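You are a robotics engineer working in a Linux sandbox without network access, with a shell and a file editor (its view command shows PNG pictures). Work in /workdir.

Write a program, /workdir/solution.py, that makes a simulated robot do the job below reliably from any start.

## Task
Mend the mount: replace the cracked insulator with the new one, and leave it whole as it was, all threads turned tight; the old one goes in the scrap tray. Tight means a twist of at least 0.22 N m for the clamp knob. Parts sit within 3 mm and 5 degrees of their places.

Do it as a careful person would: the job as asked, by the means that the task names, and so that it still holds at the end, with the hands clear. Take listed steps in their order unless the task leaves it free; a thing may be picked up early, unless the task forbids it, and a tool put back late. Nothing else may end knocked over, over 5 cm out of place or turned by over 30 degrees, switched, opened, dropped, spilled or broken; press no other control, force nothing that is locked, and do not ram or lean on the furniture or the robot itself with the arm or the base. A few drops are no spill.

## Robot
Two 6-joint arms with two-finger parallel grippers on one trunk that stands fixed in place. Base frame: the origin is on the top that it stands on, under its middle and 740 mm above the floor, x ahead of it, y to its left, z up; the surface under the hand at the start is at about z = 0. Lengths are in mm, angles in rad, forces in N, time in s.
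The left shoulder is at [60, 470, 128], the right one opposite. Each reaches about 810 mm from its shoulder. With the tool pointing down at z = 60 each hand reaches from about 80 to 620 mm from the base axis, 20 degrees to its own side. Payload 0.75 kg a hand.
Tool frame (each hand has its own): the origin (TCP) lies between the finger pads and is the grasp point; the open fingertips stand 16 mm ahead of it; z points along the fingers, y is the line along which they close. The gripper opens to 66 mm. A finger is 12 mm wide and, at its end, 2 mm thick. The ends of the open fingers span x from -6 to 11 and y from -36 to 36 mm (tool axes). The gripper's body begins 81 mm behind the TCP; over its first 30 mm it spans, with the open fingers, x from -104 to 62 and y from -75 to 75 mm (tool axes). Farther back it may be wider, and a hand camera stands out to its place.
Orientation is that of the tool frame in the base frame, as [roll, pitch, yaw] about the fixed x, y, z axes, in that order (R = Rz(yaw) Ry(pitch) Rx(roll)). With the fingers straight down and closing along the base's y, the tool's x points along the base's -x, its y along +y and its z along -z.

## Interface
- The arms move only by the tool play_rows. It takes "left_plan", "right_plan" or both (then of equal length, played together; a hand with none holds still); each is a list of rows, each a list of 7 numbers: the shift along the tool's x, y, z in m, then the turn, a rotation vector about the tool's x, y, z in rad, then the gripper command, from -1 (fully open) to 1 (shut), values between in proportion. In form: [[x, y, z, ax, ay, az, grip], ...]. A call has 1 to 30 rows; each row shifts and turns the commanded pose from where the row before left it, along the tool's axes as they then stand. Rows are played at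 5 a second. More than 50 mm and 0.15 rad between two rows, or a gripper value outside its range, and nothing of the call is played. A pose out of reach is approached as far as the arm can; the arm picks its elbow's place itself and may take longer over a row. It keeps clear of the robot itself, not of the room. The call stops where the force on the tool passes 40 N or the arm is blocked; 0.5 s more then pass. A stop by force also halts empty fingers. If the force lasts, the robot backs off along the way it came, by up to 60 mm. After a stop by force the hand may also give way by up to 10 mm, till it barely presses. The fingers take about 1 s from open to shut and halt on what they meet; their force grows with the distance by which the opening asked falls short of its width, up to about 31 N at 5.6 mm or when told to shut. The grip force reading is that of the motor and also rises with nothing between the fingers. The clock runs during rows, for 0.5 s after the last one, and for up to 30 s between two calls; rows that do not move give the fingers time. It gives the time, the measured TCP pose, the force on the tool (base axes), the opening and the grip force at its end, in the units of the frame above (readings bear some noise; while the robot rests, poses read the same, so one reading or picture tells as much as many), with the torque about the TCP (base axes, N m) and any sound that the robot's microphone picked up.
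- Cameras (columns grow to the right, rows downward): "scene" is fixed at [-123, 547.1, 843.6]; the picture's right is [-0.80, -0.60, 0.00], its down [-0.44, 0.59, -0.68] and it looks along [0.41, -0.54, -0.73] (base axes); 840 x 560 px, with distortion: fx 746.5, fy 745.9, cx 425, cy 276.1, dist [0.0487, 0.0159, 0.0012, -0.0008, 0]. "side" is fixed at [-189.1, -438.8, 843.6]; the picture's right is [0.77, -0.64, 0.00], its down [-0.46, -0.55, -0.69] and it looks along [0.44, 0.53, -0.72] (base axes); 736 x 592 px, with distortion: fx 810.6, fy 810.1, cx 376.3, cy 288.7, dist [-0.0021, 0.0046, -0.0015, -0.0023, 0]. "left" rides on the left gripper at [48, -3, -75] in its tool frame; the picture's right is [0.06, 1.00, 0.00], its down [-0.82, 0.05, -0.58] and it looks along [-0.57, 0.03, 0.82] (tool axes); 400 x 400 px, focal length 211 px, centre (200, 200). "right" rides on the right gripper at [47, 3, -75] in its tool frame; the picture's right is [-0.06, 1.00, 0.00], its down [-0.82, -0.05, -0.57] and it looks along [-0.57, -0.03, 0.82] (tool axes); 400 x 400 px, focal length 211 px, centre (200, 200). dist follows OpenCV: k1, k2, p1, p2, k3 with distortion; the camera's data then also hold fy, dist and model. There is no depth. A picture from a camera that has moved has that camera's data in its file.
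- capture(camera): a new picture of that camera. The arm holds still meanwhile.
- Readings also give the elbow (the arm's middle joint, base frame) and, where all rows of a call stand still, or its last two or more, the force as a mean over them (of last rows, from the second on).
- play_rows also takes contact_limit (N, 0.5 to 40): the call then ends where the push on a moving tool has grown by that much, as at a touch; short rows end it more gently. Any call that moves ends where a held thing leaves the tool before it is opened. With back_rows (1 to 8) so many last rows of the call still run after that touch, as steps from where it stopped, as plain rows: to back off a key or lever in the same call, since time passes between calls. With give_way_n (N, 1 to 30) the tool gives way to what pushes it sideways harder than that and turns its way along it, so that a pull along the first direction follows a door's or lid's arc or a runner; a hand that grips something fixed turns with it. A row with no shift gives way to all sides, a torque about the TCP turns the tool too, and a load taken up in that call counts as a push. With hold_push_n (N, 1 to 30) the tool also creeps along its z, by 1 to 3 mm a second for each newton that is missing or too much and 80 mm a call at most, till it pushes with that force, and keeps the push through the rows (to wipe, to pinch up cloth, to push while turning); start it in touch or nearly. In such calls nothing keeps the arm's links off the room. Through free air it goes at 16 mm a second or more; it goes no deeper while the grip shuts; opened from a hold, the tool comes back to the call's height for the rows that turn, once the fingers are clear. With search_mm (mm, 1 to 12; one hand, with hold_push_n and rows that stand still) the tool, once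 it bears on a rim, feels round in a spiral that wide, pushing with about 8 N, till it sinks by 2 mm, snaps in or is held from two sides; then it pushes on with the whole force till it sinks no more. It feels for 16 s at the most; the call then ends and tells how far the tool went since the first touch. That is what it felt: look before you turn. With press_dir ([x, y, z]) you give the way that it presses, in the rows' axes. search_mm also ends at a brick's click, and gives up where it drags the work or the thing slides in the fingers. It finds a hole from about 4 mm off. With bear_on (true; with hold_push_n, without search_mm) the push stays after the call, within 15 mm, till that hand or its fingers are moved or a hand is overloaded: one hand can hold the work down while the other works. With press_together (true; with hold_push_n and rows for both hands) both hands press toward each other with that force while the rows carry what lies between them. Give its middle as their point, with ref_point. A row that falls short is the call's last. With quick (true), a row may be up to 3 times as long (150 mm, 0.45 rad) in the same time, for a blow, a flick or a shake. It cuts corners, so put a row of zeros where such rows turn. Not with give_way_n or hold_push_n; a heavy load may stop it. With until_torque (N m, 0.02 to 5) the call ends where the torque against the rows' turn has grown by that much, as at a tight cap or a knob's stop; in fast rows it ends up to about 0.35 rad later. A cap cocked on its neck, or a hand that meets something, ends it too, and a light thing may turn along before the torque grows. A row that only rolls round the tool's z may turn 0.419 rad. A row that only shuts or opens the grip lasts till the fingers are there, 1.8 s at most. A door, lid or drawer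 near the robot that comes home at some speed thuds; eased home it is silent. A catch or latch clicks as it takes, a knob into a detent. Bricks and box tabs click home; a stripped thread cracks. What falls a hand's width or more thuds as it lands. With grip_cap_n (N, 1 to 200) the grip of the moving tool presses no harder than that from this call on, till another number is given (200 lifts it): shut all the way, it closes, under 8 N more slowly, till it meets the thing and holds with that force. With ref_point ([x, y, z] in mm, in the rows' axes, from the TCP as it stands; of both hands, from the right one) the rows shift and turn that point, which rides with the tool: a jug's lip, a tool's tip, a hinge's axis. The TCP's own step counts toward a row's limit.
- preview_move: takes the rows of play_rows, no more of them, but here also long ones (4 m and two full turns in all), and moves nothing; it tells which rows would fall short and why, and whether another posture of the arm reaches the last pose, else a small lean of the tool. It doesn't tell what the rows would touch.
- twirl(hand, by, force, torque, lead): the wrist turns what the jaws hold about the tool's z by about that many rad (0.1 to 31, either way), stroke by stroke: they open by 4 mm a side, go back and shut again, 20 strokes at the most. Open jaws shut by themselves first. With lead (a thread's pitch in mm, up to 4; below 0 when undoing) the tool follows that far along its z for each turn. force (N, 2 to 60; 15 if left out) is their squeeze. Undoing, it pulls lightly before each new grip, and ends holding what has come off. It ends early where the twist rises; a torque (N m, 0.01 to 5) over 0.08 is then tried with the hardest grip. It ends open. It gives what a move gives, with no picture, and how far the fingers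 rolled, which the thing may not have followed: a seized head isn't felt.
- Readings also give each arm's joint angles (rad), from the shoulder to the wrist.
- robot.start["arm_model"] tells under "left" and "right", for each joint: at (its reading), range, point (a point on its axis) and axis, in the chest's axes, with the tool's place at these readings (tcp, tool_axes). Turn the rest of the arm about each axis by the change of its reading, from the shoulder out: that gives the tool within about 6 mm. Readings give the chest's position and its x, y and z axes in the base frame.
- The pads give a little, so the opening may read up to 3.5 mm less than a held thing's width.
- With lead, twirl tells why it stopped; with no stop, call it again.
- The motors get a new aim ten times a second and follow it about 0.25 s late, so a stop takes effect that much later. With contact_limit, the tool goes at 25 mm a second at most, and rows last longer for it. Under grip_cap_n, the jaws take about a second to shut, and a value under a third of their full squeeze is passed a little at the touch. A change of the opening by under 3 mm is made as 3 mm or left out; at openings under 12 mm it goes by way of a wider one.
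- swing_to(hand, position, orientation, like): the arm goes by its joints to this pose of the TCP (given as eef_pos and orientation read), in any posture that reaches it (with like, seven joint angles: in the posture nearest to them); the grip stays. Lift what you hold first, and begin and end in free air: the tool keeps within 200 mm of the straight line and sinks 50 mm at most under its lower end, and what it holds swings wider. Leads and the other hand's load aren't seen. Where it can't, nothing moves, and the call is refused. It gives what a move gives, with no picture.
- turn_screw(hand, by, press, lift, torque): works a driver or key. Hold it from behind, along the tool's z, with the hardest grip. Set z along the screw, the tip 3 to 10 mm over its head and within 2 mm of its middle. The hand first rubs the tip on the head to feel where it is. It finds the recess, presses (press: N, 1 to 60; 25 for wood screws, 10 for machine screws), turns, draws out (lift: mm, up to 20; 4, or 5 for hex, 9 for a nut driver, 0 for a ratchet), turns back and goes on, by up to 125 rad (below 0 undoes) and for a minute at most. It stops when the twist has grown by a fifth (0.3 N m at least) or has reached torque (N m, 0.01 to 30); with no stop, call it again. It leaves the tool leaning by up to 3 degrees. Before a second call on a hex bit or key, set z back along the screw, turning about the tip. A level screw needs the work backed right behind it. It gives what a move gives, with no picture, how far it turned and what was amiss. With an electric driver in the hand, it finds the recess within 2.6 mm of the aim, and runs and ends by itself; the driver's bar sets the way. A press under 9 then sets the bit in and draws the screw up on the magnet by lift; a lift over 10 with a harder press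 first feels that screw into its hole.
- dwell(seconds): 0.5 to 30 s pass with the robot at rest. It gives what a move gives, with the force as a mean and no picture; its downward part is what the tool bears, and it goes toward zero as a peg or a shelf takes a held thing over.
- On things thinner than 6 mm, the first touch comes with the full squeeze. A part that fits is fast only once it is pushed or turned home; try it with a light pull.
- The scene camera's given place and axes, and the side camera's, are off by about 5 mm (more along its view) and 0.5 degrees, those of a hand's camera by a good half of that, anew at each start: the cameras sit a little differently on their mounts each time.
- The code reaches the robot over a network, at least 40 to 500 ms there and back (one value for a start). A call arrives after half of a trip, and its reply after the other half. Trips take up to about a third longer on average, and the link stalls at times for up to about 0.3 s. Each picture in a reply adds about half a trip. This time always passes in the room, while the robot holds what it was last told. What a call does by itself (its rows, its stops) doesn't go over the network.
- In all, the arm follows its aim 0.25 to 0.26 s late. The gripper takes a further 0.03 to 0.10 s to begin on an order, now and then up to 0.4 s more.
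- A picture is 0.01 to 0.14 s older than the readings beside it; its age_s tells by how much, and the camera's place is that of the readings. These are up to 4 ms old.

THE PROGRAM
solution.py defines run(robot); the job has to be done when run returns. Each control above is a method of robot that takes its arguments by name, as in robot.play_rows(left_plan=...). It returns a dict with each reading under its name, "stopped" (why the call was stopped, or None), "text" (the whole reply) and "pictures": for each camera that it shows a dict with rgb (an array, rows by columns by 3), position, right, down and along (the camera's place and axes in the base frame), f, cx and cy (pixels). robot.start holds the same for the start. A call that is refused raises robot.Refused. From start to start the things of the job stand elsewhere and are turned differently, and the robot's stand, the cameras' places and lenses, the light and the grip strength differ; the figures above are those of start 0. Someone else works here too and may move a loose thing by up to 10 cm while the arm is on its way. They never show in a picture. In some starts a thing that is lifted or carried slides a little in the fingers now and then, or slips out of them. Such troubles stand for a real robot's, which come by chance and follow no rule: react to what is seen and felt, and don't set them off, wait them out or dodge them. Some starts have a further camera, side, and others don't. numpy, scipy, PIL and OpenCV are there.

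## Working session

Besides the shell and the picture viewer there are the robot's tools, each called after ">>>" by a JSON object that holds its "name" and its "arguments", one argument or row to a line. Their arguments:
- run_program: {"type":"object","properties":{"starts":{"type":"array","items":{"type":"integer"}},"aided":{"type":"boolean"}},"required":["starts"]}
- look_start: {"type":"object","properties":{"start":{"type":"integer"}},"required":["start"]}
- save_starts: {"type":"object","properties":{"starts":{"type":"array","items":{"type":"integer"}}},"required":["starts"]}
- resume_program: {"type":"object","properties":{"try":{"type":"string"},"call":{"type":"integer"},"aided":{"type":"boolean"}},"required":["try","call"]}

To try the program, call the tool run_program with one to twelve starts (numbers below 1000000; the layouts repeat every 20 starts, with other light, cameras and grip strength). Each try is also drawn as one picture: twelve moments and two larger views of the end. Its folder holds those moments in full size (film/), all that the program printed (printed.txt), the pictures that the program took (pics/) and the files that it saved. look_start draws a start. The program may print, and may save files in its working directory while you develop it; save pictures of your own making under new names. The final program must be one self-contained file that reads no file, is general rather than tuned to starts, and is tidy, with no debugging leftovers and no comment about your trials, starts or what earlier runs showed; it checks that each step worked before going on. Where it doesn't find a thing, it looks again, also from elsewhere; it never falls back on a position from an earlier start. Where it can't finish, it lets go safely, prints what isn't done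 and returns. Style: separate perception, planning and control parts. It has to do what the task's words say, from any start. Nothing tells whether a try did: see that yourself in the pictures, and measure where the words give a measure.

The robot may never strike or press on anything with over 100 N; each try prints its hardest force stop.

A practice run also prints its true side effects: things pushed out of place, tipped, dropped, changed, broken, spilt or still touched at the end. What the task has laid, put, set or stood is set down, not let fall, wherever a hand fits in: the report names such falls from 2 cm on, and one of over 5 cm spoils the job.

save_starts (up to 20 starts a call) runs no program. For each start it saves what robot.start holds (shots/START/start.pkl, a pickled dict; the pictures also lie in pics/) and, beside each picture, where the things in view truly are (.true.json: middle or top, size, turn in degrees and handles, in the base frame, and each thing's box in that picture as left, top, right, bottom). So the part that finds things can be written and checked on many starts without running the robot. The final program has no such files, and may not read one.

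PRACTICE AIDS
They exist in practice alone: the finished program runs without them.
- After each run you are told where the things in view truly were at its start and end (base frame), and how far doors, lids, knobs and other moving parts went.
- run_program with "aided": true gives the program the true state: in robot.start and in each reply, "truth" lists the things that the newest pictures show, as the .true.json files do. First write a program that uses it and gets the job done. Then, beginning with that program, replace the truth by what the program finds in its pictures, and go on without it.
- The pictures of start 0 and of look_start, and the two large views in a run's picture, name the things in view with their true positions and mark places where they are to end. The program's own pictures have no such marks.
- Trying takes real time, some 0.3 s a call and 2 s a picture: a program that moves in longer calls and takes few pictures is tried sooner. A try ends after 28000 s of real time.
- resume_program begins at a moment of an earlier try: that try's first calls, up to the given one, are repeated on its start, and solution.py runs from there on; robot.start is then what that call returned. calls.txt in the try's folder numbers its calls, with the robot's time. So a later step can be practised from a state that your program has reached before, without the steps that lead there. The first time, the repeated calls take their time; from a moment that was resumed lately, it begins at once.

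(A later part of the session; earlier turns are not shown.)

```bash
cd /workdir; cat src/4_planning.py src/5_control.py
```

```text
# =============================================================================
# Planning
# =============================================================================

OPEN = 66.0
LOOKOUT_HEIGHT = 250.0
MOST_TILT = np.radians(50)   # of the hand near the bench

Grip = namedtuple("Grip", "grasp opening")


@lru_cache
def hand_points(width=OPEN):
    """Points of the hand in the tool frame: fingers from the tips up, camera, rail, the box behind it and the wrist."""
    half = width / 2
    finger = np.vstack([sheet((-6, 11), (half, half + 3), 16), sheet((-8, 12), (half, half + 6), 8),
                        sheet((-10, 13), (half, half + 10), 0), sheet((-14, 15), (half, half + 17), -16),
                        sheet((-24, 24), (half, half + 30), -44)])
    return np.vstack([finger, finger * (1, -1, 1), sheet((30, 66), (-15, 15), -62, 15),
                      sheet((-36, 36), (-75, 75), -68, 18), sheet((-106, -40), (-28, 28), -92, 18),
                      *(line((-108, -34, z), (-108, 34, z), 13)[0] for z in (-106, -120, -135)),
                      *(ring((0, 0), 45, z, 28)[0] for z in (-150, -200))])


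def usual_grasp(shape):
    """The pose of a standing thing in the tool frame when it is held from above by its middle."""
    return inverse(hand_down(0, 0, shape.grip_z, np.pi / 2))


def width_held(shape, grasp):
    return shape.size[2 if abs(grasp[1, 2]) > 0.7 else 0]


def same_looking_turns(shape):
    return np.arange(0, 2 * np.pi, np.pi / 12 if shape.is_round else np.pi)


def stands(thing):
    return lean_of(thing.pose) < 0.6


class Terrain:
    """How high all things stand on the bench, and the same widened by some margins."""

    MARGINS = (0, 2, 4, 8, 16, 28)

    def __init__(self, ground, things):
        height = ground.height.copy()
        for thing in things:
            near = (abs(Ground.PLACES - thing.middle()[:2]) < 0.7 * thing.shape.size.max() + 8).all(-1)
            height[near] = np.maximum(height[near], heights_at([thing], Ground.PLACES[near]))
        self.heights = {0: height}
        for last, margin in zip(self.MARGINS, self.MARGINS[1:]):
            disc = cv2.getStructuringElement(cv2.MORPH_ELLIPSE, (1 + 2 * int((margin - last) / Ground.CELL),) * 2)
            self.heights[margin] = cv2.dilate(self.heights[last], disc)

    def overlap(self, points, margin):
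        """How far a set of points (the last but one axis) would have to rise to be clear with this margin."""
        return (self.heights[margin][Ground.cells(points)] - points[..., 2]).max(-1)

    def room(self, points):
        """The widest margin with which a set of points is clear; below 0 if it is not clear at all."""
        return np.max([np.where(self.overlap(points, margin) < 1, margin, -20) for margin in self.MARGINS], axis=0)


def can_work_at(chain, place):
    """Whether the arm can pick at this level place, and lift what it picked."""
    return min(chain.slack(np.r_[place[:2], z]) for z in (20, 140)) > 0


# ---- holding things

def rest_for(shape, grasp):
    """The most upright rest at which a held thing can be put down."""
    return next((rest for rest in shape.rests if abs(lean_of(FINGERS_DOWN @ grasp) - rest) < MOST_TILT), UPRIGHT)


def is_usual(shape, grasp):
    """Whether a thing is held well from above by its middle. A knob has to be right on the line that the hand rolls about."""
    aside, _, slid = carry(grasp, shape.middle) - carry(usual_grasp(shape), shape.middle)
    most_lean, most_aside = (0.12, 5) if shape is KNOB else (0.3, 12)
    return lean_of(FINGERS_DOWN @ grasp) < most_lean and abs(aside) < most_aside and slid < 9


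def rights(thing, grasp):
    return rest_for(thing.shape, grasp) < lean_of(thing.pose) - 0.5


def grasps_for(thing):
    """The ways to hold a thing as it lies, each with its merit. The best let it be put down more upright."""
    shape = thing.shape
    holds = [(turn(0, 0, angle) @ shift(0, along, 0), -30 * (along != 0) - abs(along) / 3)
             for angle in same_looking_turns(shape) for along in ([0] if thing.mounted else shape.holds)]
    if stands(thing):
        styles = [(np.eye(4), 0)]
        if not thing.mounted:
            styles += [(shift(0, 0, 8) @ turn(0, pitch, 0) @ shift(0, 0, -8), -60) for pitch in (0.5, -0.5)]
            styles += [(shift(0, 0, shape.size[2] / 3), -90)] * (not shape.is_round)
        return [(style @ usual_grasp(shape) @ hold, merit + more) for style, more in styles for hold, merit in holds]
    back = max(4.0, (21 - shape.middle[2]) * np.sqrt(2))
    approaches = [(slant, side) for slant in np.radians(np.arange(15, 181, 15)) for side in (np.pi / 2, -np.pi / 2)]
    approaches += [(ON_SIDE, 0), (ON_SIDE, np.pi)] * shape.is_round
    grasps = []
    for slant, side in approaches:
        for hold, merit in holds:
            grasp = inverse(hold @ shift(*shape.middle) @ turn(slant, 0, 0) @ hand_down(0, 0, back, side))
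            hand = thing.pose @ inverse(grasp)
            camera_above, canted = hand[2, 0] > -0.3, abs(hand[2, 1])
            if camera_above and canted < 0.55 and tilt_of(hand) < MOST_TILT:
                tilts = tilt_of(hand), abs(lean_of(FINGERS_DOWN @ grasp) - rest_for(shape, grasp))
                grasps.append((grasp, merit + 200 * rights(thing, grasp) - 30 * max(tilts) - 60 * canted))
    return grasps


def plan_grip(terrain, chain, thing, facing, righting_only=False):
    """How to take a thing so that the fingers have the most room, or None if they have none.

    Among equals, the hand keeps the side by which it held the thing before, and then has its yaw nearest to facing.
    """
    options = []
    for grasp, merit in grasps_for(thing):
        hand, width = thing.pose @ inverse(grasp), width_held(thing.shape, grasp)
        if chain.slack(hand[:3, 3], hand[:3, 2]) < 0 or (righting_only and not rights(thing, grasp)):
            continue
        merit += 7 * (thing.last_grasp is not None and grasp[:3, 0] @ thing.last_grasp[:3, 0] > 0)
        merit -= 2 * abs(wrapped(hand_yaw(hand) - facing))
        rooms = {opening: min(terrain.room(carry(hand, hand_points(opening))), (opening - width) / 2 - 1)
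                 for opening in (OPEN, width + 14, width + 6)}
        opening = max(rooms, key=rooms.get)
        if rooms[opening] >= 0:
            options.append((merit + 3 * min(rooms[opening], 6) + rooms[opening], hand, Grip(grasp, opening)))
    for _, hand, grip in sorted(options, key=lambda option: -option[0]):
        if chain.can_take(hand) and chain.can_take(at_height(hand, thing.top() + 45)):
            return grip
    return None


def on_edge(thing):
    return not thing.shape.is_round and abs(thing.pose[2, 0]) > 0.55


def nudge_along(terrain, chain, place, way):
    """The first and last pose of the shut fingers as they go from a place along a way, or None if they cannot.

    At best they stand upright and go with a flat side ahead.
    """
    ahead, steps = np.arctan2(way[1], way[0]), np.linspace(0, 1, 12)[:, None, None] * way
    for pitch, angle in product((0, 0.75, -0.75), (np.pi / 2, -np.pi / 2, 0, np.pi)):
        leaning = shift(0, 0, 16 - 10 * abs(pitch)) @ turn(0, pitch, 0) @ shift(0, 0, -16)
        start, end = (hand_down(*spot, ahead + angle) @ leaning for spot in (place, place + way))
        if (terrain.overlap(carry(start, hand_points(0)) + steps, 2).max() < 1
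                and chain.can_take(start) and chain.can_take(end)):
            return start, end
    return None


def plan_topple(terrain, chain, thing):
    """The push at its upper edge that lays flat a thing on edge, foot down if there is room for that, or None."""
    skin, middle, yaw = thing.skin(), thing.middle(), hand_yaw(thing.pose)
    ways = sorted((heading(yaw), -heading(yaw)), key=lambda way: way @ thing.pose[:3, 2])
    for way in sorted(ways, key=lambda way: terrain.overlap(skin + thing.shape.size[0] * way, 0) > 3):
        ridge = skin[skin[:, 2] > thing.top() - 8]
        for along in (0, 40, -40):
            place = middle + along * thing.pose[:3, 1] + way * (((ridge - middle) @ way).min() - 12)
            if nudge := nudge_along(terrain, chain, np.r_[place[:2], thing.top() + 9], 50 * way):
                return nudge
    return None


def plan_shift(terrain, chain, thing):
    """A short move that gets a wedged thing to where it can be taken, or None.

    The fingers push it from behind; if they do not fit in there, they drag a flat thing by pressing on its top.
    Ways toward the middle of the bench come first.
    """
    shape, skin, middle, own_yaw = thing.shape, thing.skin(), thing.middle(), hand_yaw(thing.pose)
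    flat = shape.grounded(thing.pose if shape.is_round and not stands(thing) else upright(0, 0, 0, own_yaw))
    on_top = np.r_[middle[:2], heights_at([thing], middle[None])[0] + 12]
    moves = [(distance, heading(own_yaw + angle))
             for distance in range(15, 196, 15) for angle in np.arange(0, 2 * np.pi, np.pi / (12 if shape.is_round else 2))]
    moves.sort(key=lambda move: move[0] + 0.8 * np.linalg.norm((middle + move[0] * move[1])[:2] - BENCH_MIDDLE))
    for distance, way in moves:
        freed = thing.at(shift(*(middle + distance * way)[:2], 0) @ flat)
        swept = skin + np.linspace(0, distance, 12)[:, None, None] * way
        if terrain.overlap(swept, 0).max() > max(0, terrain.overlap(skin, 0)) + 4 or terrain.room(freed.skin()) < 4:
            continue
        depths = (skin - middle) @ way
        behind = np.r_[(middle + way * (depths.min() - 18))[:2], max(0, skin[depths < depths.min() + 8, 2].min()) + 18]
        for place in [behind] + [on_top] * (not shape.is_round):
            nudge = nudge_along(terrain, chain, place, min(distance + 12, 100) * way)
            if nudge and plan_grip(terrain, chain, freed, own_yaw):
                return nudge
    return None


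def plan_nudge(terrain, chain, thing):
    return on_edge(thing) and plan_topple(terrain, chain, thing) or plan_shift(terrain, chain, thing)


def plan_turn(terrain, chain, shape, pose, grasp, facing):
    """Of the poses at which a held thing looks the same, the one that leaves the hand the most room.

    Among equals, a long thing is not turned, and the hand's yaw is nearest to facing. Gives the hand's pose or None.
    """
    points, best = hand_points(), (-np.inf, None)
    for angle in same_looking_turns(shape):
        hand = pose @ turn(0, 0, angle) @ inverse(grasp)
        if chain.can_take(hand):
            merit = 7 * (angle == 0 and not shape.is_round) - 2 * abs(wrapped(hand_yaw(hand) - facing))
            best = max(best, (min(terrain.room(carry(hand, points)), 16) + merit, hand), key=lambda entry: entry[0])
    return best[1]


def plan_rest(shape, grasp):
    """The most upright way in which a held thing can be put down, as its pose over the origin."""
    held, rest = FINGERS_DOWN @ grasp, rest_for(shape, grasp)
    return shape.grounded(turn(*unit(np.cross(held[:3, 2], (0, 0, 1))) * (lean_of(held) - rest)) @ held)


def can_be_righted(terrain, chain, thing):
    """Whether a lying thing can be taken so as to put it down more upright, even if it rolls a little."""
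    return all(plan_grip(terrain, chain, thing.at(nudged(thing.pose, twist)), 0, righting_only=True)
               for twist in [(18, 0, 0, 0, 0, 0.1), (-18, 0, 0, 0, 0, -0.1), (0, 18, 0, 0, 0, -0.1), (0, -18, 0, 0, 0, 0.1)])


def plan_spot(terrain, chains, thing, grasp, shunned):
    """A free place for a held thing at which all these arms can take it, as its pose there, or None.

    Shunned tells for level places what it costs to take them.
    """
    rest = plan_rest(thing.shape, grasp)
    places = np.mgrid[50:430:12.0, -380:381:12.0, 0:1].reshape(3, -1).T
    for chain in chains:
        places = places[(chain.slack(places + (0, 0, 20)) > 0) & (chain.slack(places + (0, 0, 140)) > 0)]
    cost = np.linalg.norm(places[:, :2] - thing.middle()[:2], axis=1) + shunned(places)
    points = np.vstack([carry(rest @ inverse(grasp), hand_points()), carry(rest, thing.shape.skin[::2])])
    points[:, 2] = np.maximum(points[:, 2], 0)
    yaws = np.arange(-np.pi, np.pi, np.pi / 6)
    totals = []
    for yaw in yaws:
        room = terrain.room(carry(turn(0, 0, yaw), points) + places[:, None])
        spin = np.max([abs(chain.spin(places, yaw + hand_yaw(rest @ inverse(grasp)))) for chain in chains], axis=0)
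        totals.append(np.where((room >= 4) & (spin < Chain.MOST_SPIN - 0.2), cost + 12 * (28 - room) + 10 * spin, np.inf))
    for turned, at in zip(*np.unravel_index(np.argsort(totals, axis=None)[:1500], np.shape(totals))):
        put = thing.at(upright(*places[at], yaws[turned]) @ rest)
        if (totals[turned][at] < np.inf
                and all(chains[0].can_take(raised(put.pose, by) @ inverse(grasp)) for by in (0, 70))
                and (stands(put) or can_be_righted(terrain, chains[0], put))):
            return put.pose
    return None


# ---- getting about

def lifted_clear(terrain, chain, stops, points, ceiling):
    """The poses, raised as far as it takes to swing these points through them clear of everything, or None."""
    height = min(stop[2, 3] for stop in stops)
    while height <= min(ceiling, 40 + max(chain.lifted(stop, ceiling)[2, 3] for stop in stops)):
        route = [chain.lifted(stop, height) for stop in stops]
        joints = [chain.solve(stop) for stop in route]
        path = [chain.forward(angles)[0] for leg in zip(joints, joints[1:]) for angles in np.linspace(*leg, 30)]
        short = 14 + terrain.overlap(np.vstack([carry(pose, points) for pose in path]), 8)
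        if short <= 0:
            return route
        height += np.clip(short, 6, 40)
    return None


def plan_route(terrain, chain, start, goal, points):
    """Poses that the hand swings through, from right above the start to right above the goal, or None.

    The way is direct if it can be low, else it goes round by one more pose.
    """
    ends = np.array([start[:3, 3], goal[:3, 3]])
    spins = chain.spin(ends, np.array([hand_yaw(start), hand_yaw(goal)]))
    places = np.vstack([ends, ends.mean(0) + sheet((-120, 120), (-120, 120), 0, 65)])
    places = places[chain.slack(places) > 0]
    places = places[np.linalg.norm(places[:, None] - ends, axis=-1).sum(1).argsort()]
    ways = [[start, goal]] + [[start, hand_down(*place, chain.bearing(place) + spin), goal]
                              for place in places for spin in (*spins, spins.mean())]
    for ceiling in (max(190, *ends[:, 2]) + 20, 330):
        for stops in ways:
            route = lifted_clear(terrain, chain, stops, points, ceiling)
            if route:
                return route
    return None


def plan_stroke(terrain, chain, place):
    """The least and the greatest yaw between which the hand can roll freely at a knob, or None."""
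    yaws = chain.bearing(place) + np.arange(-2.7, 2.71, 0.15)
    points = np.array([carry(hand_down(*place, yaw), hand_points(54)) for yaw in yaws])
    runs, count = ndimage.label(terrain.overlap(points, 16) <= 0)
    if not count:
        return None
    free = yaws[runs == 1 + np.bincount(runs)[1:].argmax()]
    return free[0], free[-1]


def plan_lookouts(terrain, chain, place, height=LOOKOUT_HEIGHT):
    """Poses from which the hand's camera sees a level place, each from another side."""
    points, poses = hand_points(), []
    for yaw in chain.bearing(place) + np.radians([0, 100, -100, 50, -50, 150, -150]):
        for distance in np.array([0.7, 0.45, 0.95, 0.2]) * height:
            pose = hand_down(*(place - distance * heading(yaw))[:2], height, yaw)
            if chain.can_take(pose) and terrain.room(carry(raised(pose, -20), points)) >= 16:
                poses.append(pose)
                break
    return poses


# =============================================================================
# Control
# =============================================================================

class Setback(Exception):
    """A step went wrong and may be tried again."""


class Failure(Exception):
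    """The job cannot go on."""


class Lag:
    """How far each soft joint rests from its command: a sag, and a friction against the way it last went.

    A small Kalman filter for each joint learns the sag, and by what factor the friction is off.
    """

    FRICTION = np.array([2.5, 4, 8, 2.5, 4, 3]) * 1e-3
    FRICTION_PER_MM = np.array([0, 3.4, 0, 0, 0, 0]) * 1e-5   # it grows as the arm reaches out
    NOISE = 0.0025

    def __init__(self, chain):
        self.chain = chain
        self.state = np.tile((0.0, 1.0), (6, 1))
        self.covariance = np.tile(spread(0.01, 0.3), (6, 1, 1))

    def _terms(self, joints, way):
        reach = np.linalg.norm(self.chain.forward(joints)[0][:2, 3] - self.chain.shoulder[:2])
        return np.c_[np.ones(6), way * (self.FRICTION + reach * self.FRICTION_PER_MM)]

    def command_for(self, joints, way=0):
        """The commanded pose at which the joints stop at these angles, each coming the way of its sign."""
        return self.chain.forward(joints + (self._terms(joints, way) * self.state).sum(1))[0]

    def moved(self, distance):
        self.covariance += spread(min(0.015, 0.001 + 5e-5 * distance), 0.01)

    def learn(self, joints, lag, change):
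        """Take in the lag after a move through free air that changed the joints by so much."""
        slid = abs(change) > 0.003
        beyond_sag = lag - self.state[:, 0]
        terms = self._terms(joints, np.sign(np.where(slid, change, beyond_sag)))
        telling = slid | (abs(beyond_sag) > abs(terms[:, 1] * self.state[:, 1]))
        link = np.einsum("jab,jb->ja", self.covariance, terms)
        gain = link * (telling / ((link * terms).sum(1) + self.NOISE ** 2))[:, None]
        self.state += gain * (lag - (terms * self.state).sum(1))[:, None]
        self.state[:, 1] = np.clip(self.state[:, 1], 0.3, 2.5)
        self.covariance -= gain[:, :, None] * link[:, None, :]


class Arm:
    """One arm. Its commands make up for the lag of its joints."""

    RUN_UP = np.array([14, 48, 33, 18, 33, 20]) * 1e-3   # enough to get each joint sliding
    BEARING_FORCE = 26.0                                 # N upward; more than the joints' friction feigns

    def __init__(self, robot, side):
        self.robot, self.side = robot, side
        start = robot.start
        self.chain = Chain(start["arm_model"][side], np.array(start["chest position"]))
        self.lag = Lag(self.chain)
        measured = self._read(start)
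        self.hand_eye = HandEye(self.chain, inverse(measured) @ View(start["pictures"][side]).pose)
        # At rest, the shoulder hangs a little below a command that has the fingers straight down.
        droop = self.chain.forward(self.joints)[1][3:, 1] @ np.cross(measured[:3, 2], (0, 0, -1))
        self.command = self.chain.forward(self.joints + (0, droop, 0, 0, 0, 0))[0]
        self.home = hand_down(self.chain.shoulder[0] + 215, self.chain.shoulder[1], 305, 0)
        self.opening = OPEN
        self.load, self.grasp = None, None

    @property
    def pose(self):
        return self.hand_eye.tool(self.joints)

    def _read(self, reply):
        self.reply = reply
        self.width = reply[self.side + "_width"]
        self.force, self.torque = (np.array(reply[self.side + name]) for name in ("_wrist_force", "_torque"))
        axes = Rotation.from_euler("xyz", reply[self.side + "_orientation"]).as_matrix()
        pose = frame(axes, reply[self.side + "_eef_pos"])
        self.joints = self.chain.solve(pose)
        return pose

    def _play(self, poses, **limits):
        """Send the command through these poses, a row each. Gives why it was stopped, if it was."""
        joints_before, stopped = self.joints, None
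        for first in range(0, len(poses), 30):
            stops = [self.command, *poses[first:first + 30]]
            steps = [to_twist(inverse(a) @ b) / (1000, 1000, 1000, 1, 1, 1) for a, b in zip(stops, stops[1:])]
            rows = [[*step.tolist(), float(1 - 2 * self.opening / OPEN)] for step in steps]
            reply = self.robot.play_rows(**{self.side + "_plan": rows}, **limits)
            self.command = self._command_after(reply["text"], stops, self._read(reply))
            stopped = reply["stopped"] or ("out of reach" if "out of reach" in reply["text"] else None)
            self.chain.caution += 5 * ("meet the robot's body" in reply["text"])
            if stopped:
                break
        if self.load and "left the tool" in (stopped or ""):
            self.width = 0.0
        distance = abs(self.joints - joints_before) @ (400, 400, 300, 150, 150, 30)
        self.hand_eye.moved(distance)
        self.lag.moved(distance)
        if self.load:
            self.load.pose = self.pose @ self.grasp
        return stopped

    def _command_after(self, text, stops, measured):
        """The commanded pose that the robot goes on from, after rows that were to take it through these stops."""
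        if "commanded pose is now the measured" in text:
            return measured
        if "lies on the row's line" in text:
            row = int(re.search(r"stopped in row (\d+)", text)[1])
            steps = np.diff(stops[:row + 1], axis=0)[:, :3, 3]
            way = unit(next((step for step in steps[::-1] if abs(step).max() > 1e-3), steps[-1]))
            return shift(*way * (way @ (measured - stops[row])[:3, 3])) @ stops[row]
        return self.lag.command_for(self.joints) if "out of reach" in text else stops[-1]

    def _follow(self, path, free=True, way=None, **limits):
        """Take the joints through these angles. Free is false where the hand may meet something."""
        before = self.joints
        ways = np.clip(np.diff([before, *path], axis=0) * len(path) / 0.002, -1, 1)
        poses = [self.lag.command_for(joints, own if way is None else way) for joints, own in zip(path, ways)]
        stopped = self._play(self._bridged(poses) + poses[-1:] * (1 if free else 2), **limits)
        if free and not stopped:
            if self.force[2] > self.BEARING_FORCE:
                return "it bears on something"
            change = ways[-1] * abs(self.joints - before) if way is None else way
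            self.lag.learn(self.joints, self.chain.solve(self.command) - self.joints, change)
        return stopped

    def _bridged(self, poses):
        """The poses, with more between any two that are too far apart for one row."""
        result = []
        for start, end in zip([self.command, *poses], poses):
            way = to_twist(inverse(start) @ end)
            count = 1 + int(max(np.linalg.norm(way[:3]) / 45, np.linalg.norm(way[3:]) / 0.145))
            result += [between(start, end, (row + 1) / count) for row in range(count)]
        return result

    def aim(self, goal, step=20.0, free=True, start=None, **limits):
        """One straight move, from where the hand is or from a start that it presses toward."""
        start = self.pose if start is None else start
        way = to_twist(inverse(start) @ goal)
        count = 1 + int(max(np.linalg.norm(way[:3]) / step, np.linalg.norm(way[3:]) / 0.12))
        path = [self.hand_eye.joints_for(between(start, goal, (row + 1) / count)) for row in range(count)]
        return self._follow(path, free, **limits)

    def swing(self, goal):
        """One move through free air, with all joints turning evenly."""
        end = self.hand_eye.joints_for(goal)
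        coarse = [self.chain.forward(joints)[0] for joints in np.linspace(self.joints, end, 21)]
        steps = np.array([to_twist(inverse(a) @ b) for a, b in zip(coarse, coarse[1:])])
        count = 1 + int(20 * max(np.linalg.norm(steps[:, :3], axis=1).max() / 25,
                                 np.linalg.norm(steps[:, 3:], axis=1).max() / 0.13))
        self._expect_free(self._follow(np.linspace(self.joints, end, count + 1)[1:]))

    def _expect_free(self, stopped):
        self.check_load()
        if stopped:
            raise Setback(f"the {self.side} hand was stopped ({stopped})")

    def _settle(self, goal):
        """Back off upward and come in again, for joints that stick make no small steps."""
        joints = self.hand_eye.joints_for(goal)
        way = np.sign(self.hand_eye.joints_for(raised(goal, -10)) - joints)
        sideways = self.chain.forward(joints)[1][:3]
        way[[0, 3, 5]] = 1, -np.sign(sideways[:, 0] @ sideways[:, 3]), 1
        shares = (0.6, 1, 1, 0.8, 0.6, 0.4, 0.2, 0)
        return self._follow([joints - share * way * self.RUN_UP for share in shares], way=way)

    def is_at(self, goal, level, height):
        pose = self.pose
        angle = np.linalg.norm(rotation_vector(goal[:3, :3] @ pose[:3, :3].T))
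        return apart(pose, goal) < level and abs(pose[2, 3] - goal[2, 3]) < height and angle < 0.015 * level

    def reach(self, goal, level=0.6, height=1.5, step=20.0, **limits):
        """Go straight to a pose in free air, and correct till the hand is within these distances of it."""
        for attempt in range(6):
            if self.is_at(goal, level, height):
                break
            finely = level < 2 and (attempt > 0 or self.is_at(goal, 4, 4))
            self._expect_free(self._settle(goal) if finely else self.aim(goal, step, **limits))

    def relax(self, rows=2):
        """Stop pushing or pulling."""
        self._play(self._bridged([self.lag.command_for(self.joints)] * rows))

    def set_opening(self, opening):
        self.opening = opening
        self.relax(4)

    def roll(self, angle, step=0.4, lead=0.0, rest=0, **limits):
        """Turn the hand about its fingers' line, anticlockwise as seen from above; it rises by lead a turn."""
        count = 1 + int(abs(angle) / step)
        angles = [*np.linspace(0, angle, count + 1)[1:], *[angle] * rest]
        return self._play([self.command @ shift(0, 0, -lead * a / (2 * np.pi)) @ turn(0, 0, -a) for a in angles],
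                          **limits)

    def holds(self, width):
        return abs(self.width - width) < 4.5

    def check_load(self):
        if self.load and not self.holds(width_held(self.load.shape, self.grasp)):
            thing, self.load = self.load, None
            thing.lost = True
            raise Setback(f"the {thing.name} slipped out of the fingers")
```

```bash
cd /workdir; sed -n 1,330p src/6_job.py
```

```text
# =============================================================================
# The job
# =============================================================================

THREAD_PITCH = 1.5
SEATING_TWIST = 0.15   # N m; a rise by this much tells that a knob has met the holder
TIGHT_TWIST = 0.40     # N m as read: the 0.22 that are asked, the wrist's own friction and a margin
THREAD_PULL = 13.5     # N as read: more than the arm's friction, less than makes the fingers slide
TOUCH = 22.0           # N; a push that grows by this much ends a careful move
STROKE_OPENING = 52.0  # of the fingers while they roll back round a knob
ATTEMPTS = 5
SWEEP = [np.array([x, y, 0.0]) for x in (140, 340) for y in (250, 0, -250)]


@contextmanager
def lost_on_setback(thing):
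    """For moves that may displace a thing if they go wrong."""
    try:
        yield
    except Setback:
        thing.lost = True
        raise


class Workshop:
    """The two arms at the bench, and the skills that the job is made of."""

    def __init__(self, robot):
        self.arms = [Arm(robot, "left"), Arm(robot, "right")]
        self.observer = Observer(robot, [arm.chain.shoulder for arm in self.arms])
        self.look = self.observer.look
        self.busy = None
        self.taken = []   # places on the bench that seemed free and were not

    def persist(self, step):
        """Do a step. After a setback, get clear and do what is left of it."""
        setback = None
        for _ in range(2 * ATTEMPTS):
            try:
                if setback:
                    self.get_clear()
                return step()
            except Setback as error:
                setback = error
                print(f"Setback: {setback}.")
        raise Failure(setback)

    def give_up(self):
        """Set down what is held and take the hands away."""
        self.get_clear()
        for arm in self.arms:
            if arm.load:
                self.park(arm)
        self.withdraw()

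    # ---- getting about

    def get_clear(self):
        arm = self.busy
        if arm is None:
            return
        arm.relax()
        if arm.load is None and arm.opening == 0 and arm.width > 6:
            arm.set_opening(min(OPEN, arm.width + 14))
        arm.reach(arm.chain.lifted(arm.pose, 140), 5, 8, step=10)
        if arm.load is None:
            arm.set_opening(OPEN)

    def terrain(self, *without):
        return Terrain(self.observer.ground, self.observer.without(*without))

    def nearest_arms(self, place):
        return sorted(self.arms, key=lambda arm: np.linalg.norm(arm.chain.shoulder - place) - 30 * (arm is self.busy))

    def arms_for(self, place, name):
        """The arms that can work at a place, the nearer one first."""
        able = [arm for arm in self.nearest_arms(place) if can_work_at(arm.chain, place)]
        if not able:
            raise Failure(f"the {name} is out of reach")
        return able

    def takers(self, thing):
        """The arms that can pick a thing; if there is none, the nearest one."""
        if thing.mounted:
            return self.arms_for(thing.middle(), thing.name)
        terrain, arms = self.terrain(thing), self.nearest_arms(thing.middle())
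        return [arm for arm in arms if plan_grip(terrain, arm.chain, thing, 0)] or arms[:1]

    def travel(self, arm, goal, level=2.0, height=3.0):
        """Take the hand up, across and down to a pose, with the other arm out of the way."""
        if self.busy not in (arm, None):
            self.withdraw()
        self.busy = arm
        points = hand_points(arm.width)
        if arm.load:
            points = np.vstack([points, carry(arm.grasp, arm.load.shape.skin)])
        route = plan_route(self.terrain(arm.load), arm.chain, arm.pose, goal, points)
        if route is None:
            raise Setback(f"the {arm.side} hand has no free way")
        if arm.pose[2, 3] < route[0][2, 3] - 3:
            arm.reach(route[0], 4, 5, step=12)
        for stop in route[1:]:
            arm.swing(stop)
        arm.reach(goal, level, height)

    def withdraw(self):
        if self.busy:
            self.travel(self.busy, self.busy.home, 15, 15)
            self.busy = None

    # ---- finding things

    def views_of(self, place, height, count):
        """Pictures of a place from one side after the other."""
        lookouts = [(arm, pose) for arm in self.nearest_arms(place)
                    for pose in plan_lookouts(self.terrain(), arm.chain, place, height)]
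        for arm, pose in lookouts[:count]:
            self.travel(arm, pose, 10, 10)
            yield self.look(arm)

    def find_mount(self, parts):
        for arm in self.arms:
            self.look(arm)
            arm.swing(arm.home)
        if self.observer.spot_mount(self.observer.fixed_views(), parts):
            return
        for arm in self.arms:
            side = np.sign(arm.chain.shoulder[1])
            for y, yaw in ((260, -0.8), (120, 0)):
                self.travel(arm, hand_down(130, y * side, arm.home[2, 3], yaw * side), 10, 10)
                if self.observer.spot_mount([self.look(arm)], parts):
                    return
        raise Failure("the mount was not found")

    def survey(self):
        """Let each arm take its bearings from the mount, and map what stands tall on the bench."""
        views, middle = [], self.observer.plate.middle()
        for arm in self.arms[::-1]:
            for lookout in plan_lookouts(self.terrain(), arm.chain, middle):
                if lookout[0, 3] < middle[0] + 40 and not (arm.hand_eye.knows_mount and arm.hand_eye.knows_fingers):
                    self.travel(arm, lookout, 10, 10)
                    views.append(self.look(arm))
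            if not arm.hand_eye.knows_mount:
                raise Failure(f"the {arm.side} hand's camera does not find the mount")
            for number, y in enumerate((90, 160, 230, 300)):
                self.travel(arm, hand_down(170, y * np.sign(arm.chain.shoulder[1]), LOOKOUT_HEIGHT, 0), 10, 10)
                views.append(self.look(arm))
                if number:
                    self.observer.add_relief(*views[-2:])
        return views

    def find_cracked(self, views, insulators):
        views = list(views)
        more = self.views_of(self.observer.plate.middle(), 170, 8)
        while (cracked := self.observer.tell_cracked(views, insulators)) is None:
            views.append(next(more, None))
            if views[-1] is None:
                raise Failure("neither insulator can be told to be the cracked one")
        return cracked

    def sights(self, thing, everywhere):
        """Pictures that may show a lost thing, each with where to search: round its last place, then everywhere."""
        if thing in self.observer.things:
            place = thing.middle()
            for view in self.views_of(place, 200, 3):
                yield view, place[:2], 180
        if everywhere:
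            self.withdraw()
            for view in self.observer.fixed_views():
                yield view, BENCH_MIDDLE, BENCH_RADIUS
            for place in SWEEP:
                for view in self.views_of(place, LOOKOUT_HEIGHT, 2):
                    yield view, place[:2], 200

    def locate(self, thing, everywhere=True):
        """Whether a search finds a thing, on the studs or from two sides wherever it lies.

        A doubtful sighting counts only once further pictures have brought no better one.
        """
        observer, best, examined = self.observer, Sighting(thing.pose, 0.0), []
        for number, (view, centre, radius) in enumerate(self.sights(thing, everywhere)):
            if thing.seat is not None and observer.on_studs(view, thing):
                return True
            last_seen, enough = thing.pose, max(SURE, CLEAR - 0.04 * number)
            for _ in range(2):
                if best.score < enough and observer.spot([view], thing, centre, radius, True, examined):
                    examined.append(thing.middle()[:2])
                    views = list(self.views_of(thing.middle(), max(160, thing.top() + 90), 2))
                    best = likeliest([best, observer.examine(views, thing)])
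                    thing.pose, thing.lost = last_seen, True
                else:
                    break
            if observer.note(thing, best, enough):
                return True
        return observer.note(thing, best)

    def is_in_place(self, thing):
        """Whether a loose thing is seen where it is believed to be. If not, it counts as lost."""
        thing.lost = not any(self.observer.confirm(view, thing) for view in self.views_of(thing.middle(), 160, 2))
        return not thing.lost

    def find(self, thing):
        """Search for a thing, and for those beside it that it may have knocked away."""
        beside = [other for other in self.observer.loose_parts() if other is not thing and apart(other.pose, thing.pose) < 220]
        knocked = [other for other in beside if not self.is_in_place(other)]
        if not self.locate(thing):
            raise Failure(f"the {thing.name} was not found within reach")
        for other in knocked:
            self.locate(other, everywhere=False)

    def check_place(self, arm, thing, level):
        view = self.look(arm)
        if thing.mounted:
            return
        if thing.shape is HOLDER and self.observer.turns_out_overturned(view, thing):
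            raise Setback(f"the {thing.name} lies the other way up")
        if not self.observer.confirm(view, thing, level):
            thing.lost = True
            raise Setback(f"the {thing.name} is not where it was")

    # ---- picking and putting

    def facing(self, arm, place):
        """The hand's yaw at which its camera has the most of the mount before it."""
        way = self.observer.plate.middle()[:2] - place[:2]
        return np.arctan2(way[1], way[0]) if np.linalg.norm(way) > 20 else arm.chain.bearing(place)

    def bearer(self, thing):
        return next((arm for arm in self.arms if arm.load is thing), None)

    def shut_on(self, arm, thing, width):
        arm.set_opening(0)
        if not arm.holds(width):
            thing.lost = True
            raise Setback(f"the fingers missed the {thing.name}")

    def pick(self, arm, thing):
        """Take a thing from where it lies, or off the studs, and lift it clear."""
        terrain = self.terrain(thing)
        grip = plan_grip(terrain, arm.chain, thing, self.facing(arm, thing.middle()))
        if grip is None:
            self.make_room(thing)
            raise Setback(f"the {thing.name} had to be got free")

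        def hand():
            return thing.pose @ inverse(grip.grasp)

        top = max(thing.top(), STUD_TOP * thing.mounted)
        self.travel(arm, at_height(hand(), top + 45))
        self.check_place(arm, thing, 6.0)
        if terrain.room(carry(hand(), hand_points(grip.opening))) < 0:
            raise Setback(f"the {thing.name} leaves the fingers less room than it seemed")
        roomy, arm.opening = grip.opening == OPEN, grip.opening
        with lost_on_setback(thing):
            arm.reach(at_height(hand(), top + 26), 2 if roomy else 0.8, 4, step=5, contact_limit=TOUCH)
            arm.reach(raised(hand(), 3), 2.5, 3, step=5, contact_limit=TOUCH)
            self.check_place(arm, thing, 2.0)
            arm.reach(hand(), 1.0 if roomy else 2.0, 1.2)
        self.shut_on(arm, thing, width_held(thing.shape, grip.grasp))
        arm.load, arm.grasp = thing, inverse(arm.pose) @ thing.pose
        arm.grasp[1, 3] -= carry(arm.grasp, thing.shape.middle)[1]
        if thing.mounted and not thing.shape.is_round:
            thing.last_grasp = grip.grasp
        self.lift(arm)

    def make_room(self, thing):
        """Free a thing that the fingers cannot get round: put a loose part elsewhere, or nudge the thing itself."""
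        arms = self.nearest_arms(thing.middle())
        beside = [part for part in self.observer.loose_parts() if part is not thing and gap_between(part, thing) < 90
                  and plan_grip(self.terrain(part), self.takers(part)[0].chain, part, 0)]
        in_the_way = [part for part in beside if plan_grip(self.terrain(thing, part), arms[0].chain, thing, 0)]
        for arm in [] if in_the_way or thing.mounted else arms:
            if nudge := plan_nudge(self.terrain(thing), arm.chain, thing):
                return self.nudge(arm, thing, *nudge)
        if not beside:
            raise Failure(f"the {thing.name} lies where the fingers cannot get at it")
        part = min(in_the_way or beside, key=lambda part: gap_between(part, thing))
        propped, taker = gap_between(part, thing) < 10, self.takers(part)[0]
        self.pick(taker, part)
        self.park(taker, away_from=thing)
        if propped and not thing.mounted:
            self.is_in_place(thing)

    def nudge(self, arm, thing, start, end):
        """Move a thing along the bench with the shut fingers."""
        self.travel(arm, at_height(start, thing.top() + 45))
        self.check_place(arm, thing, 6.0)
        arm.set_opening(0)
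        thing.lost = True
        arm.reach(raised(start, 9), 2.5, 2, step=5, contact_limit=TOUCH)
        arm.aim(start, step=3, free=False)
        arm.aim(end, step=5, free=False, start=start, contact_limit=TOUCH)
        thing.pose = shift(*(arm.pose - start)[:2, 3], 0) @ thing.pose

    def lift(self, arm):
        thing = arm.load
        rise = max(25, 15 + self.terrain(thing).overlap(thing.skin(), 16))
        arm.reach(arm.chain.lifted(arm.pose, arm.pose[2, 3] + min(rise, STUD_TOP + 20)), 4, 5, step=7)
        thing.mounted = False
        self.look(arm)

    def let_go(self, arm):
        thing = arm.load
        arm.relax()
        arm.load = None
        arm.set_opening(min(OPEN, width_held(thing.shape, arm.grasp) + 14))
        arm.opening = OPEN
        arm.reach(at_height(arm.pose, thing.top() + 45), 4, 6, step=10)

    def set_down(self, arm, pose):
        """Lower the load onto its place from right above it, and let go."""
        thing, hand = arm.load, pose @ inverse(arm.grasp)
        floor = thing.at(pose).bottom()
        fingers_first = max(0, floor - carry(hand, hand_points(arm.width))[:, 2].min())
        arm.reach(raised(hand, 14), 2, 2, step=10, contact_limit=TOUCH)
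        arm.aim(raised(hand, fingers_first - 2.5), step=2.5, free=False, contact_limit=TOUCH)
        arm.check_load()
        is_down = thing.bottom() < floor + fingers_first + 5
        self.let_go(arm)
        if not (is_down and self.observer.confirm(self.look(arm), thing, 4.0)):
            thing.lost = True
            raise Setback(f"the {thing.name} does not rest as it was put")

    def park(self, arm, for_both=False, away_from=None):
        """Set the load down on a free spot of the bench, if asked on one that both arms reach.

        A heavy part is not taken over the small ones if that can be helped.
        """
        thing, kept_from = arm.load, list(away_from.skin()[::10]) if away_from else []
        small = [other.middle() for other in self.observer.loose_parts() if other.shape.is_round and not thing.shape.is_round]
```

```bash
cd /workdir; sed -n 331,650p src/6_job.py
```

```text
        chains = [arm.chain] + [other.chain for other in self.arms if for_both and other is not arm]

        def shunned(places):
            slacks = np.array([other.chain.slack(places + (0, 0, 60)) for other in self.arms])
            near_limit, shared = np.maximum(0, 100 - slacks.max(0)), slacks.min(0) > -40
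            too_near = sum(np.linalg.norm((places - place)[:, :2], axis=1) < 100 for place in self.taken + kept_from)
            passed_over = sum(np.clip(130 - distance_to_ways(place, thing.middle(), places), 0, 70) for place in small)
            return 4 * near_limit + 150 * shared * (not for_both) + 1000 * too_near + 2 * passed_over

        for _ in range(ATTEMPTS):
            pose = plan_spot(self.terrain(thing), chains, thing, arm.grasp, shunned)
            if pose is None:
                break
            self.travel(arm, raised(pose, 70) @ inverse(arm.grasp))
            is_bare, known = self.observer.looks_bare(self.look(arm), thing, pose), self.taken
            self.taken = known + list(thing.at(pose).skin()[::30])
            if is_bare:
                self.set_down(arm, pose)
                self.taken = known
                return
        raise Failure(f"there is no free spot for the {thing.name}")

    def righter(self, thing):
        """The arm that is to stand a thing up. An insulator is alike at both ends, so either may count as its top."""
        terrain, poses = self.terrain(thing), [thing.pose]
        if thing.shape in (SOUND_INSULATOR, CRACKED_INSULATOR) and not stands(thing):
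            poses.append(thing.pose @ shift(0, 0, thing.shape.size[2]) @ turn(np.pi, 0, 0))
        for arm in self.nearest_arms(thing.middle()):
            for pose in poses:
                if plan_grip(terrain, arm.chain, thing.at(pose), 0, righting_only=True):
                    thing.pose = pose
                    return arm
        return self.takers(thing)[0]

    def stand_up(self, thing):
        """See to it that a loose thing stands upright on the bench, a quarter turn at a time."""
        for _ in range(ATTEMPTS):
            if lean_of(thing.pose) < 0.045 and thing.bottom() < 3:
                return
            arm = self.righter(thing)
            self.pick(arm, thing)
            self.park(arm)
        raise Failure(f"the {thing.name} does not come upright")

    def fetch(self, thing, place):
        """Pick a thing with an arm that can take it to a place; if there is none, pass it over on the bench."""
        bringers = self.arms_for(place, f"place for the {thing.name}")
        for _ in range(ATTEMPTS):
            if not self.bearer(thing):
                if not thing.mounted:
                    self.stand_up(thing)
                self.pick(min(self.takers(thing), key=lambda arm: arm not in bringers), thing)
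            arm = self.bearer(thing)
            if arm in bringers and is_usual(thing.shape, arm.grasp):
                return arm
            self.park(arm, for_both=arm not in bringers)
        raise Failure(f"the {thing.name} cannot be taken straight from above")

    def hand_for(self, arm, pose, yaw):
        """The hand's pose that has the load at this pose, or turned so that it looks the same, nearest to a yaw."""
        angle = wrapped(yaw - hand_yaw(pose @ inverse(arm.grasp)))
        if not arm.load.shape.is_round:
            angle = np.pi * np.round(angle / np.pi)
        return pose @ turn(0, 0, angle) @ inverse(arm.grasp)

    def yaw_at(self, arm, pose, facing):
        """The hand's best yaw for putting its load at a pose."""
        hand = plan_turn(self.terrain(arm.load), arm.chain, arm.load.shape, pose, arm.grasp, facing)
        if hand is None:
            self.start_over(arm, "is held so that it does not get to its place")
        return hand_yaw(hand)

    def start_over(self, arm, trouble):
        """Put the load down, to take it anew."""
        thing = arm.load
        self.lift(arm)
        self.park(arm)
        raise Setback(f"the {thing.name} {trouble}")

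    # ---- on the studs

    def line_up(self, arm, yaw, gap):
        """Hold the load over its seat, with its foot this far above the studs."""
        above = at_height(arm.load.seat, STUD_TOP + gap)
        for _ in range(4):
            arm.reach(self.hand_for(arm, above, yaw), 0.6, 1.5, step=8)
            if self.look(arm).shows_load and arm.is_at(self.hand_for(arm, above, yaw), 0.8, 2):
                break

    def bring(self, arm, yaw):
        """Take the load to just above its seat."""
        self.travel(arm, self.hand_for(arm, at_height(arm.load.seat, STUD_TOP + 30), yaw))
        self.look(arm)
        if not is_usual(arm.load.shape, arm.grasp):
            self.start_over(arm, "has slid in the fingers")

    def put_on(self, thing):
        """Thread a part onto the studs and lower it to its seat."""
        if thing.lost:
            self.find(thing)
        if thing.mounted:
            return
        seat = thing.seat
        arm = self.fetch(thing, seat[:3, 3])
        yaw = self.yaw_at(arm, seat, self.facing(arm, seat[:3, 3]))
        self.bring(arm, yaw)
        for _ in range(ATTEMPTS):
            self.line_up(arm, yaw, 5)
            arm.aim(self.hand_for(arm, at_height(seat, STUD_TOP - 6), yaw), step=3, free=False)
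            arm.check_load()
            self.look(arm)
            if thing.pose[2, 3] < STUD_TOP - 3 and lean_of(thing.pose) < 0.05:
                break
        else:
            self.start_over(arm, "does not go onto the studs")
        arm.aim(self.hand_for(arm, raised(seat, -2), yaw), step=5, free=False)
        arm.check_load()
        if thing.pose[2, 3] > seat[2, 3] + 4:
            raise Setback(f"the {thing.name} does not go down to its seat")
        self.let_go(arm)
        if not self.observer.on_studs(self.look(arm), thing):
            thing.lost = True
            raise Setback(f"the {thing.name} is not seen at its seat")

    def keep_on(self, part):
        """See to it that a part is still on the studs."""
        if part.mounted and not any(self.observer.on_studs(view, part) for view in self.views_of(part.middle(), 170, 3)):
            part.lost = True
        self.put_on(part)

    def follows_pull(self, arm):
        """Pull lightly at the knob in the fingers. It stays if its thread holds."""
        start = arm.pose
        for pull in (4, 7, 10, 13):
            arm.aim(raised(start, pull), step=8, free=False)
            if arm.force[2] < -THREAD_PULL:
                arm.relax()
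                return False
            if arm.pose[2, 3] > start[2, 3] + 6:
                break
        return True

    def stroke_range(self, arm, knob):
        yaws = plan_stroke(self.terrain(knob), arm.chain, knob.seat[:3, 3] + (0, 0, KNOB.grip_z + 5))
        if yaws is None or yaws[1] - yaws[0] < 1:
            raise Failure(f"there is no room to turn the {knob.name}")
        return yaws

    def grip_knob(self, arm, knob, yaw):
        """Shut the fingers on a knob that is on its stud."""
        if arm is not self.busy or apart(arm.pose, knob.seat) > 8 or arm.pose[2, 3] > STUD_TOP + 40:
            self.travel(arm, hand_down(*knob.seat[:2, 3], STUD_TOP + 55, yaw))
            self.look(arm)
        arm.reach(hand_down(*knob.seat[:2, 3], knob.pose[2, 3] + KNOB.grip_z, yaw), 1.0, 2, step=10)
        self.shut_on(arm, knob, KNOB.size[0])

    def unscrew(self, arm, knob):
        """Turn a knob till it comes off its stud, and lift it."""
        first, last = self.stroke_range(arm, knob)
        for _ in range(int(60 / (last - first))):
            self.grip_knob(arm, knob, first)
            arm.roll(last - first, lead=THREAD_PITCH)
            height = min(STUD_TOP, knob.pose[2, 3] + THREAD_PITCH * (last - first) / (2 * np.pi))
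            knob.pose = at_height(knob.seat, height)
            arm.grasp = inverse(arm.pose) @ upright(*arm.pose[:2, 3], height)
            if height > STUD_TOP - 2.5 and self.follows_pull(arm):
                arm.load, knob.pose = knob, arm.pose @ arm.grasp
                return self.lift(arm)
            arm.set_opening(STROKE_OPENING)
            arm.roll(first - last)
        raise Failure(f"the {knob.name} does not come off")

    def start_thread(self, knob):
        """Set a knob on its stud and turn it till its thread holds. Gives the arm that did it."""
        seat = knob.seat
        arm = self.fetch(knob, seat[:3, 3])
        last, first = self.stroke_range(arm, knob)
        self.bring(arm, first)
        for _ in range(ATTEMPTS):
            self.line_up(arm, first, 3)
            arm.aim(self.hand_for(arm, at_height(seat, STUD_TOP - 2.5), first), step=3, free=False)
            arm.check_load()
            if self.look(arm).shows_load and apart(knob.pose, seat) < 1.3:
                arm.roll(last - first, 0.25, THREAD_PITCH)
                arm.check_load()
                if not self.follows_pull(arm):
                    arm.load, knob.pose, knob.mounted = None, at_height(seat, STUD_TOP - 2), True
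                    arm.set_opening(STROKE_OPENING)
                    arm.roll(first - last)
                    return arm
                arm.reach(raised(arm.pose, 5), 3, 3)
                arm.roll(first - last)
        self.start_over(arm, "does not take its thread")

    def turn_down(self, arm, angle):
        """One clockwise stroke with the knob in the fingers. Gives how far it went, and whether the knob is tight."""
        start = arm.joints[5]
        if arm.roll(-angle, 0.15, THREAD_PITCH, until_torque=SEATING_TWIST):
            for _ in range(int(angle / 0.06)):
                if abs(arm.joints[5] - start) >= angle or arm.torque[2] >= TIGHT_TWIST:
                    break
                arm.roll(-0.06, rest=2)
        return abs(arm.joints[5] - start), arm.torque[2] >= TIGHT_TWIST

    def screw_on(self, knob):
        """Put a knob on its stud and turn it tight."""
        if knob.lost:
            self.find(knob)
        if knob.mounted:
            self.unscrew(self.takers(knob)[0], knob)
        arm = self.start_thread(knob)
        last, first = self.stroke_range(arm, knob)
        for _ in range(int(50 / (first - last))):
            self.grip_knob(arm, knob, first)
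            turned, tight = self.turn_down(arm, first - last)
            knob.pose = at_height(knob.seat, max(KNOB_SEAT, knob.pose[2, 3] - THREAD_PITCH * turned / (2 * np.pi)))
            if tight:
                break
            arm.set_opening(STROKE_OPENING)
            arm.roll(turned)
        else:
            raise Setback(f"the {knob.name} does not get tight")
        twist = arm.torque[2]
        arm.set_opening(OPEN)
        arm.reach(raised(arm.pose, 45), 4, 6, step=10)
        self.observer.on_studs(self.look(arm), knob)
        if knob.pose[2, 3] > KNOB_SEAT + 3.5:
            raise Setback(f"the {knob.name} jams above the holder")
        print(f"The {knob.name} is tight: the wrist read {twist:.2f} N m.")

    def take_off(self, thing):
        """Take a part off the mount and stand it on the bench."""
        if thing.lost:
            self.find(thing)
        if thing.mounted and not self.bearer(thing):
            (self.unscrew if thing.shape is KNOB else self.pick)(self.takers(thing)[0], thing)
        if self.bearer(thing):
            self.park(self.bearer(thing))
        self.stand_up(thing)

    def scrap(self, thing, tray):
        """Put a part into the tray, unless it is there."""
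        for sought in (thing, tray):
            if sought.lost:
                self.find(sought)
        inside = (abs(carry(inverse(tray.pose), thing.middle())) < (*TRAY.size[:2] / 2 - 15, 35)).all()
        if inside and not self.bearer(thing):
            return
        arm = self.fetch(thing, tray.middle())
        yaw = self.yaw_at(arm, upright(*tray.pose[:2, 3], TRAY_FLOOR), arm.chain.bearing(tray.middle()))
        self.travel(arm, self.hand_for(arm, upright(*tray.pose[:2, 3], 90), yaw))
        self.check_place(arm, tray, 6.0)
        self.set_down(arm, self.hand_for(arm, upright(*tray.pose[:2, 3], TRAY_FLOOR), yaw) @ arm.grasp)


class Repair:
    """The parts of the mount, and the steps that mend it."""

    def __init__(self, robot):
        self.shop = Workshop(robot)
        self.knobs = [Thing(f"{side} knob", KNOB) for side in ("right", "left")]
        self.insulators = [Thing("insulator", SOUND_INSULATOR) for _ in STUD_PLACES]
        self.bar, self.holder = Thing("feed bar", BAR), Thing("holder", HOLDER)
        self.spare, self.tray = Thing("new insulator", SOUND_INSULATOR), Thing("scrap tray", TRAY)
        self.cracked = self.sound = None

    def take_stock(self):
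        shop, observer = self.shop, self.shop.observer
        seats = {self.bar: shift(0, 0, BAR_SEAT), self.holder: shift(0, 0, HOLDER_SEAT)}
        for knob, insulator, y in zip(self.knobs, self.insulators, STUD_PLACES):
            seats.update({knob: shift(0, y, KNOB_SEAT), insulator: shift(0, y, PLATE_TOP)})
        if observer.plate is None:
            shop.find_mount(seats)
        views = shop.survey()
        for thing in (self.spare, self.tray):
            if not observer.spot(views, thing):
                shop.find(thing)
        self.cracked = shop.find_cracked(views, self.insulators)
        self.cracked.name, self.cracked.shape = "cracked insulator", CRACKED_INSULATOR
        self.spare.seat = self.cracked.seat
        self.sound = next(old for old in self.insulators if old is not self.cracked)

    def check_scrap(self):
        self.shop.is_in_place(self.cracked)
        self.shop.scrap(self.cracked, self.tray)

    def steps(self):
        shop = self.shop
        return [
            ("find the parts", self.take_stock),
            *((f"take off the {part.name}", partial(shop.take_off, part))
              for part in (*self.knobs, self.holder, self.bar)),
            ("scrap the cracked insulator", lambda: shop.scrap(self.cracked, self.tray)),
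            ("put on the new insulator", partial(shop.put_on, self.spare)),
            ("see that the sound insulator is still in place", lambda: shop.keep_on(self.sound)),
            *((f"put on the {part.name}", partial(shop.put_on, part)) for part in (self.bar, self.holder)),
            *((f"screw the {knob.name} tight", partial(shop.screw_on, knob)) for knob in self.knobs),
            ("see that the cracked insulator is still in the tray", self.check_scrap),
            ("take the hands clear", shop.withdraw),
        ]


def run(robot):
    repair = Repair(robot)
    steps = repair.steps()
    try:
        while steps:
            repair.shop.persist(steps[0][1])
            steps.pop(0)
        print("The mount is mended, and the cracked insulator is in the scrap tray.")
    except (Failure, robot.Refused) as error:
        print(f"Stopped: {error}. Not done: {'; '.join(text for text, _ in steps)}.")
        try:
            repair.shop.persist(repair.shop.give_up)
        except (Failure, robot.Refused) as later:
            print(f"The hands could not be taken clear: {later}.")
```

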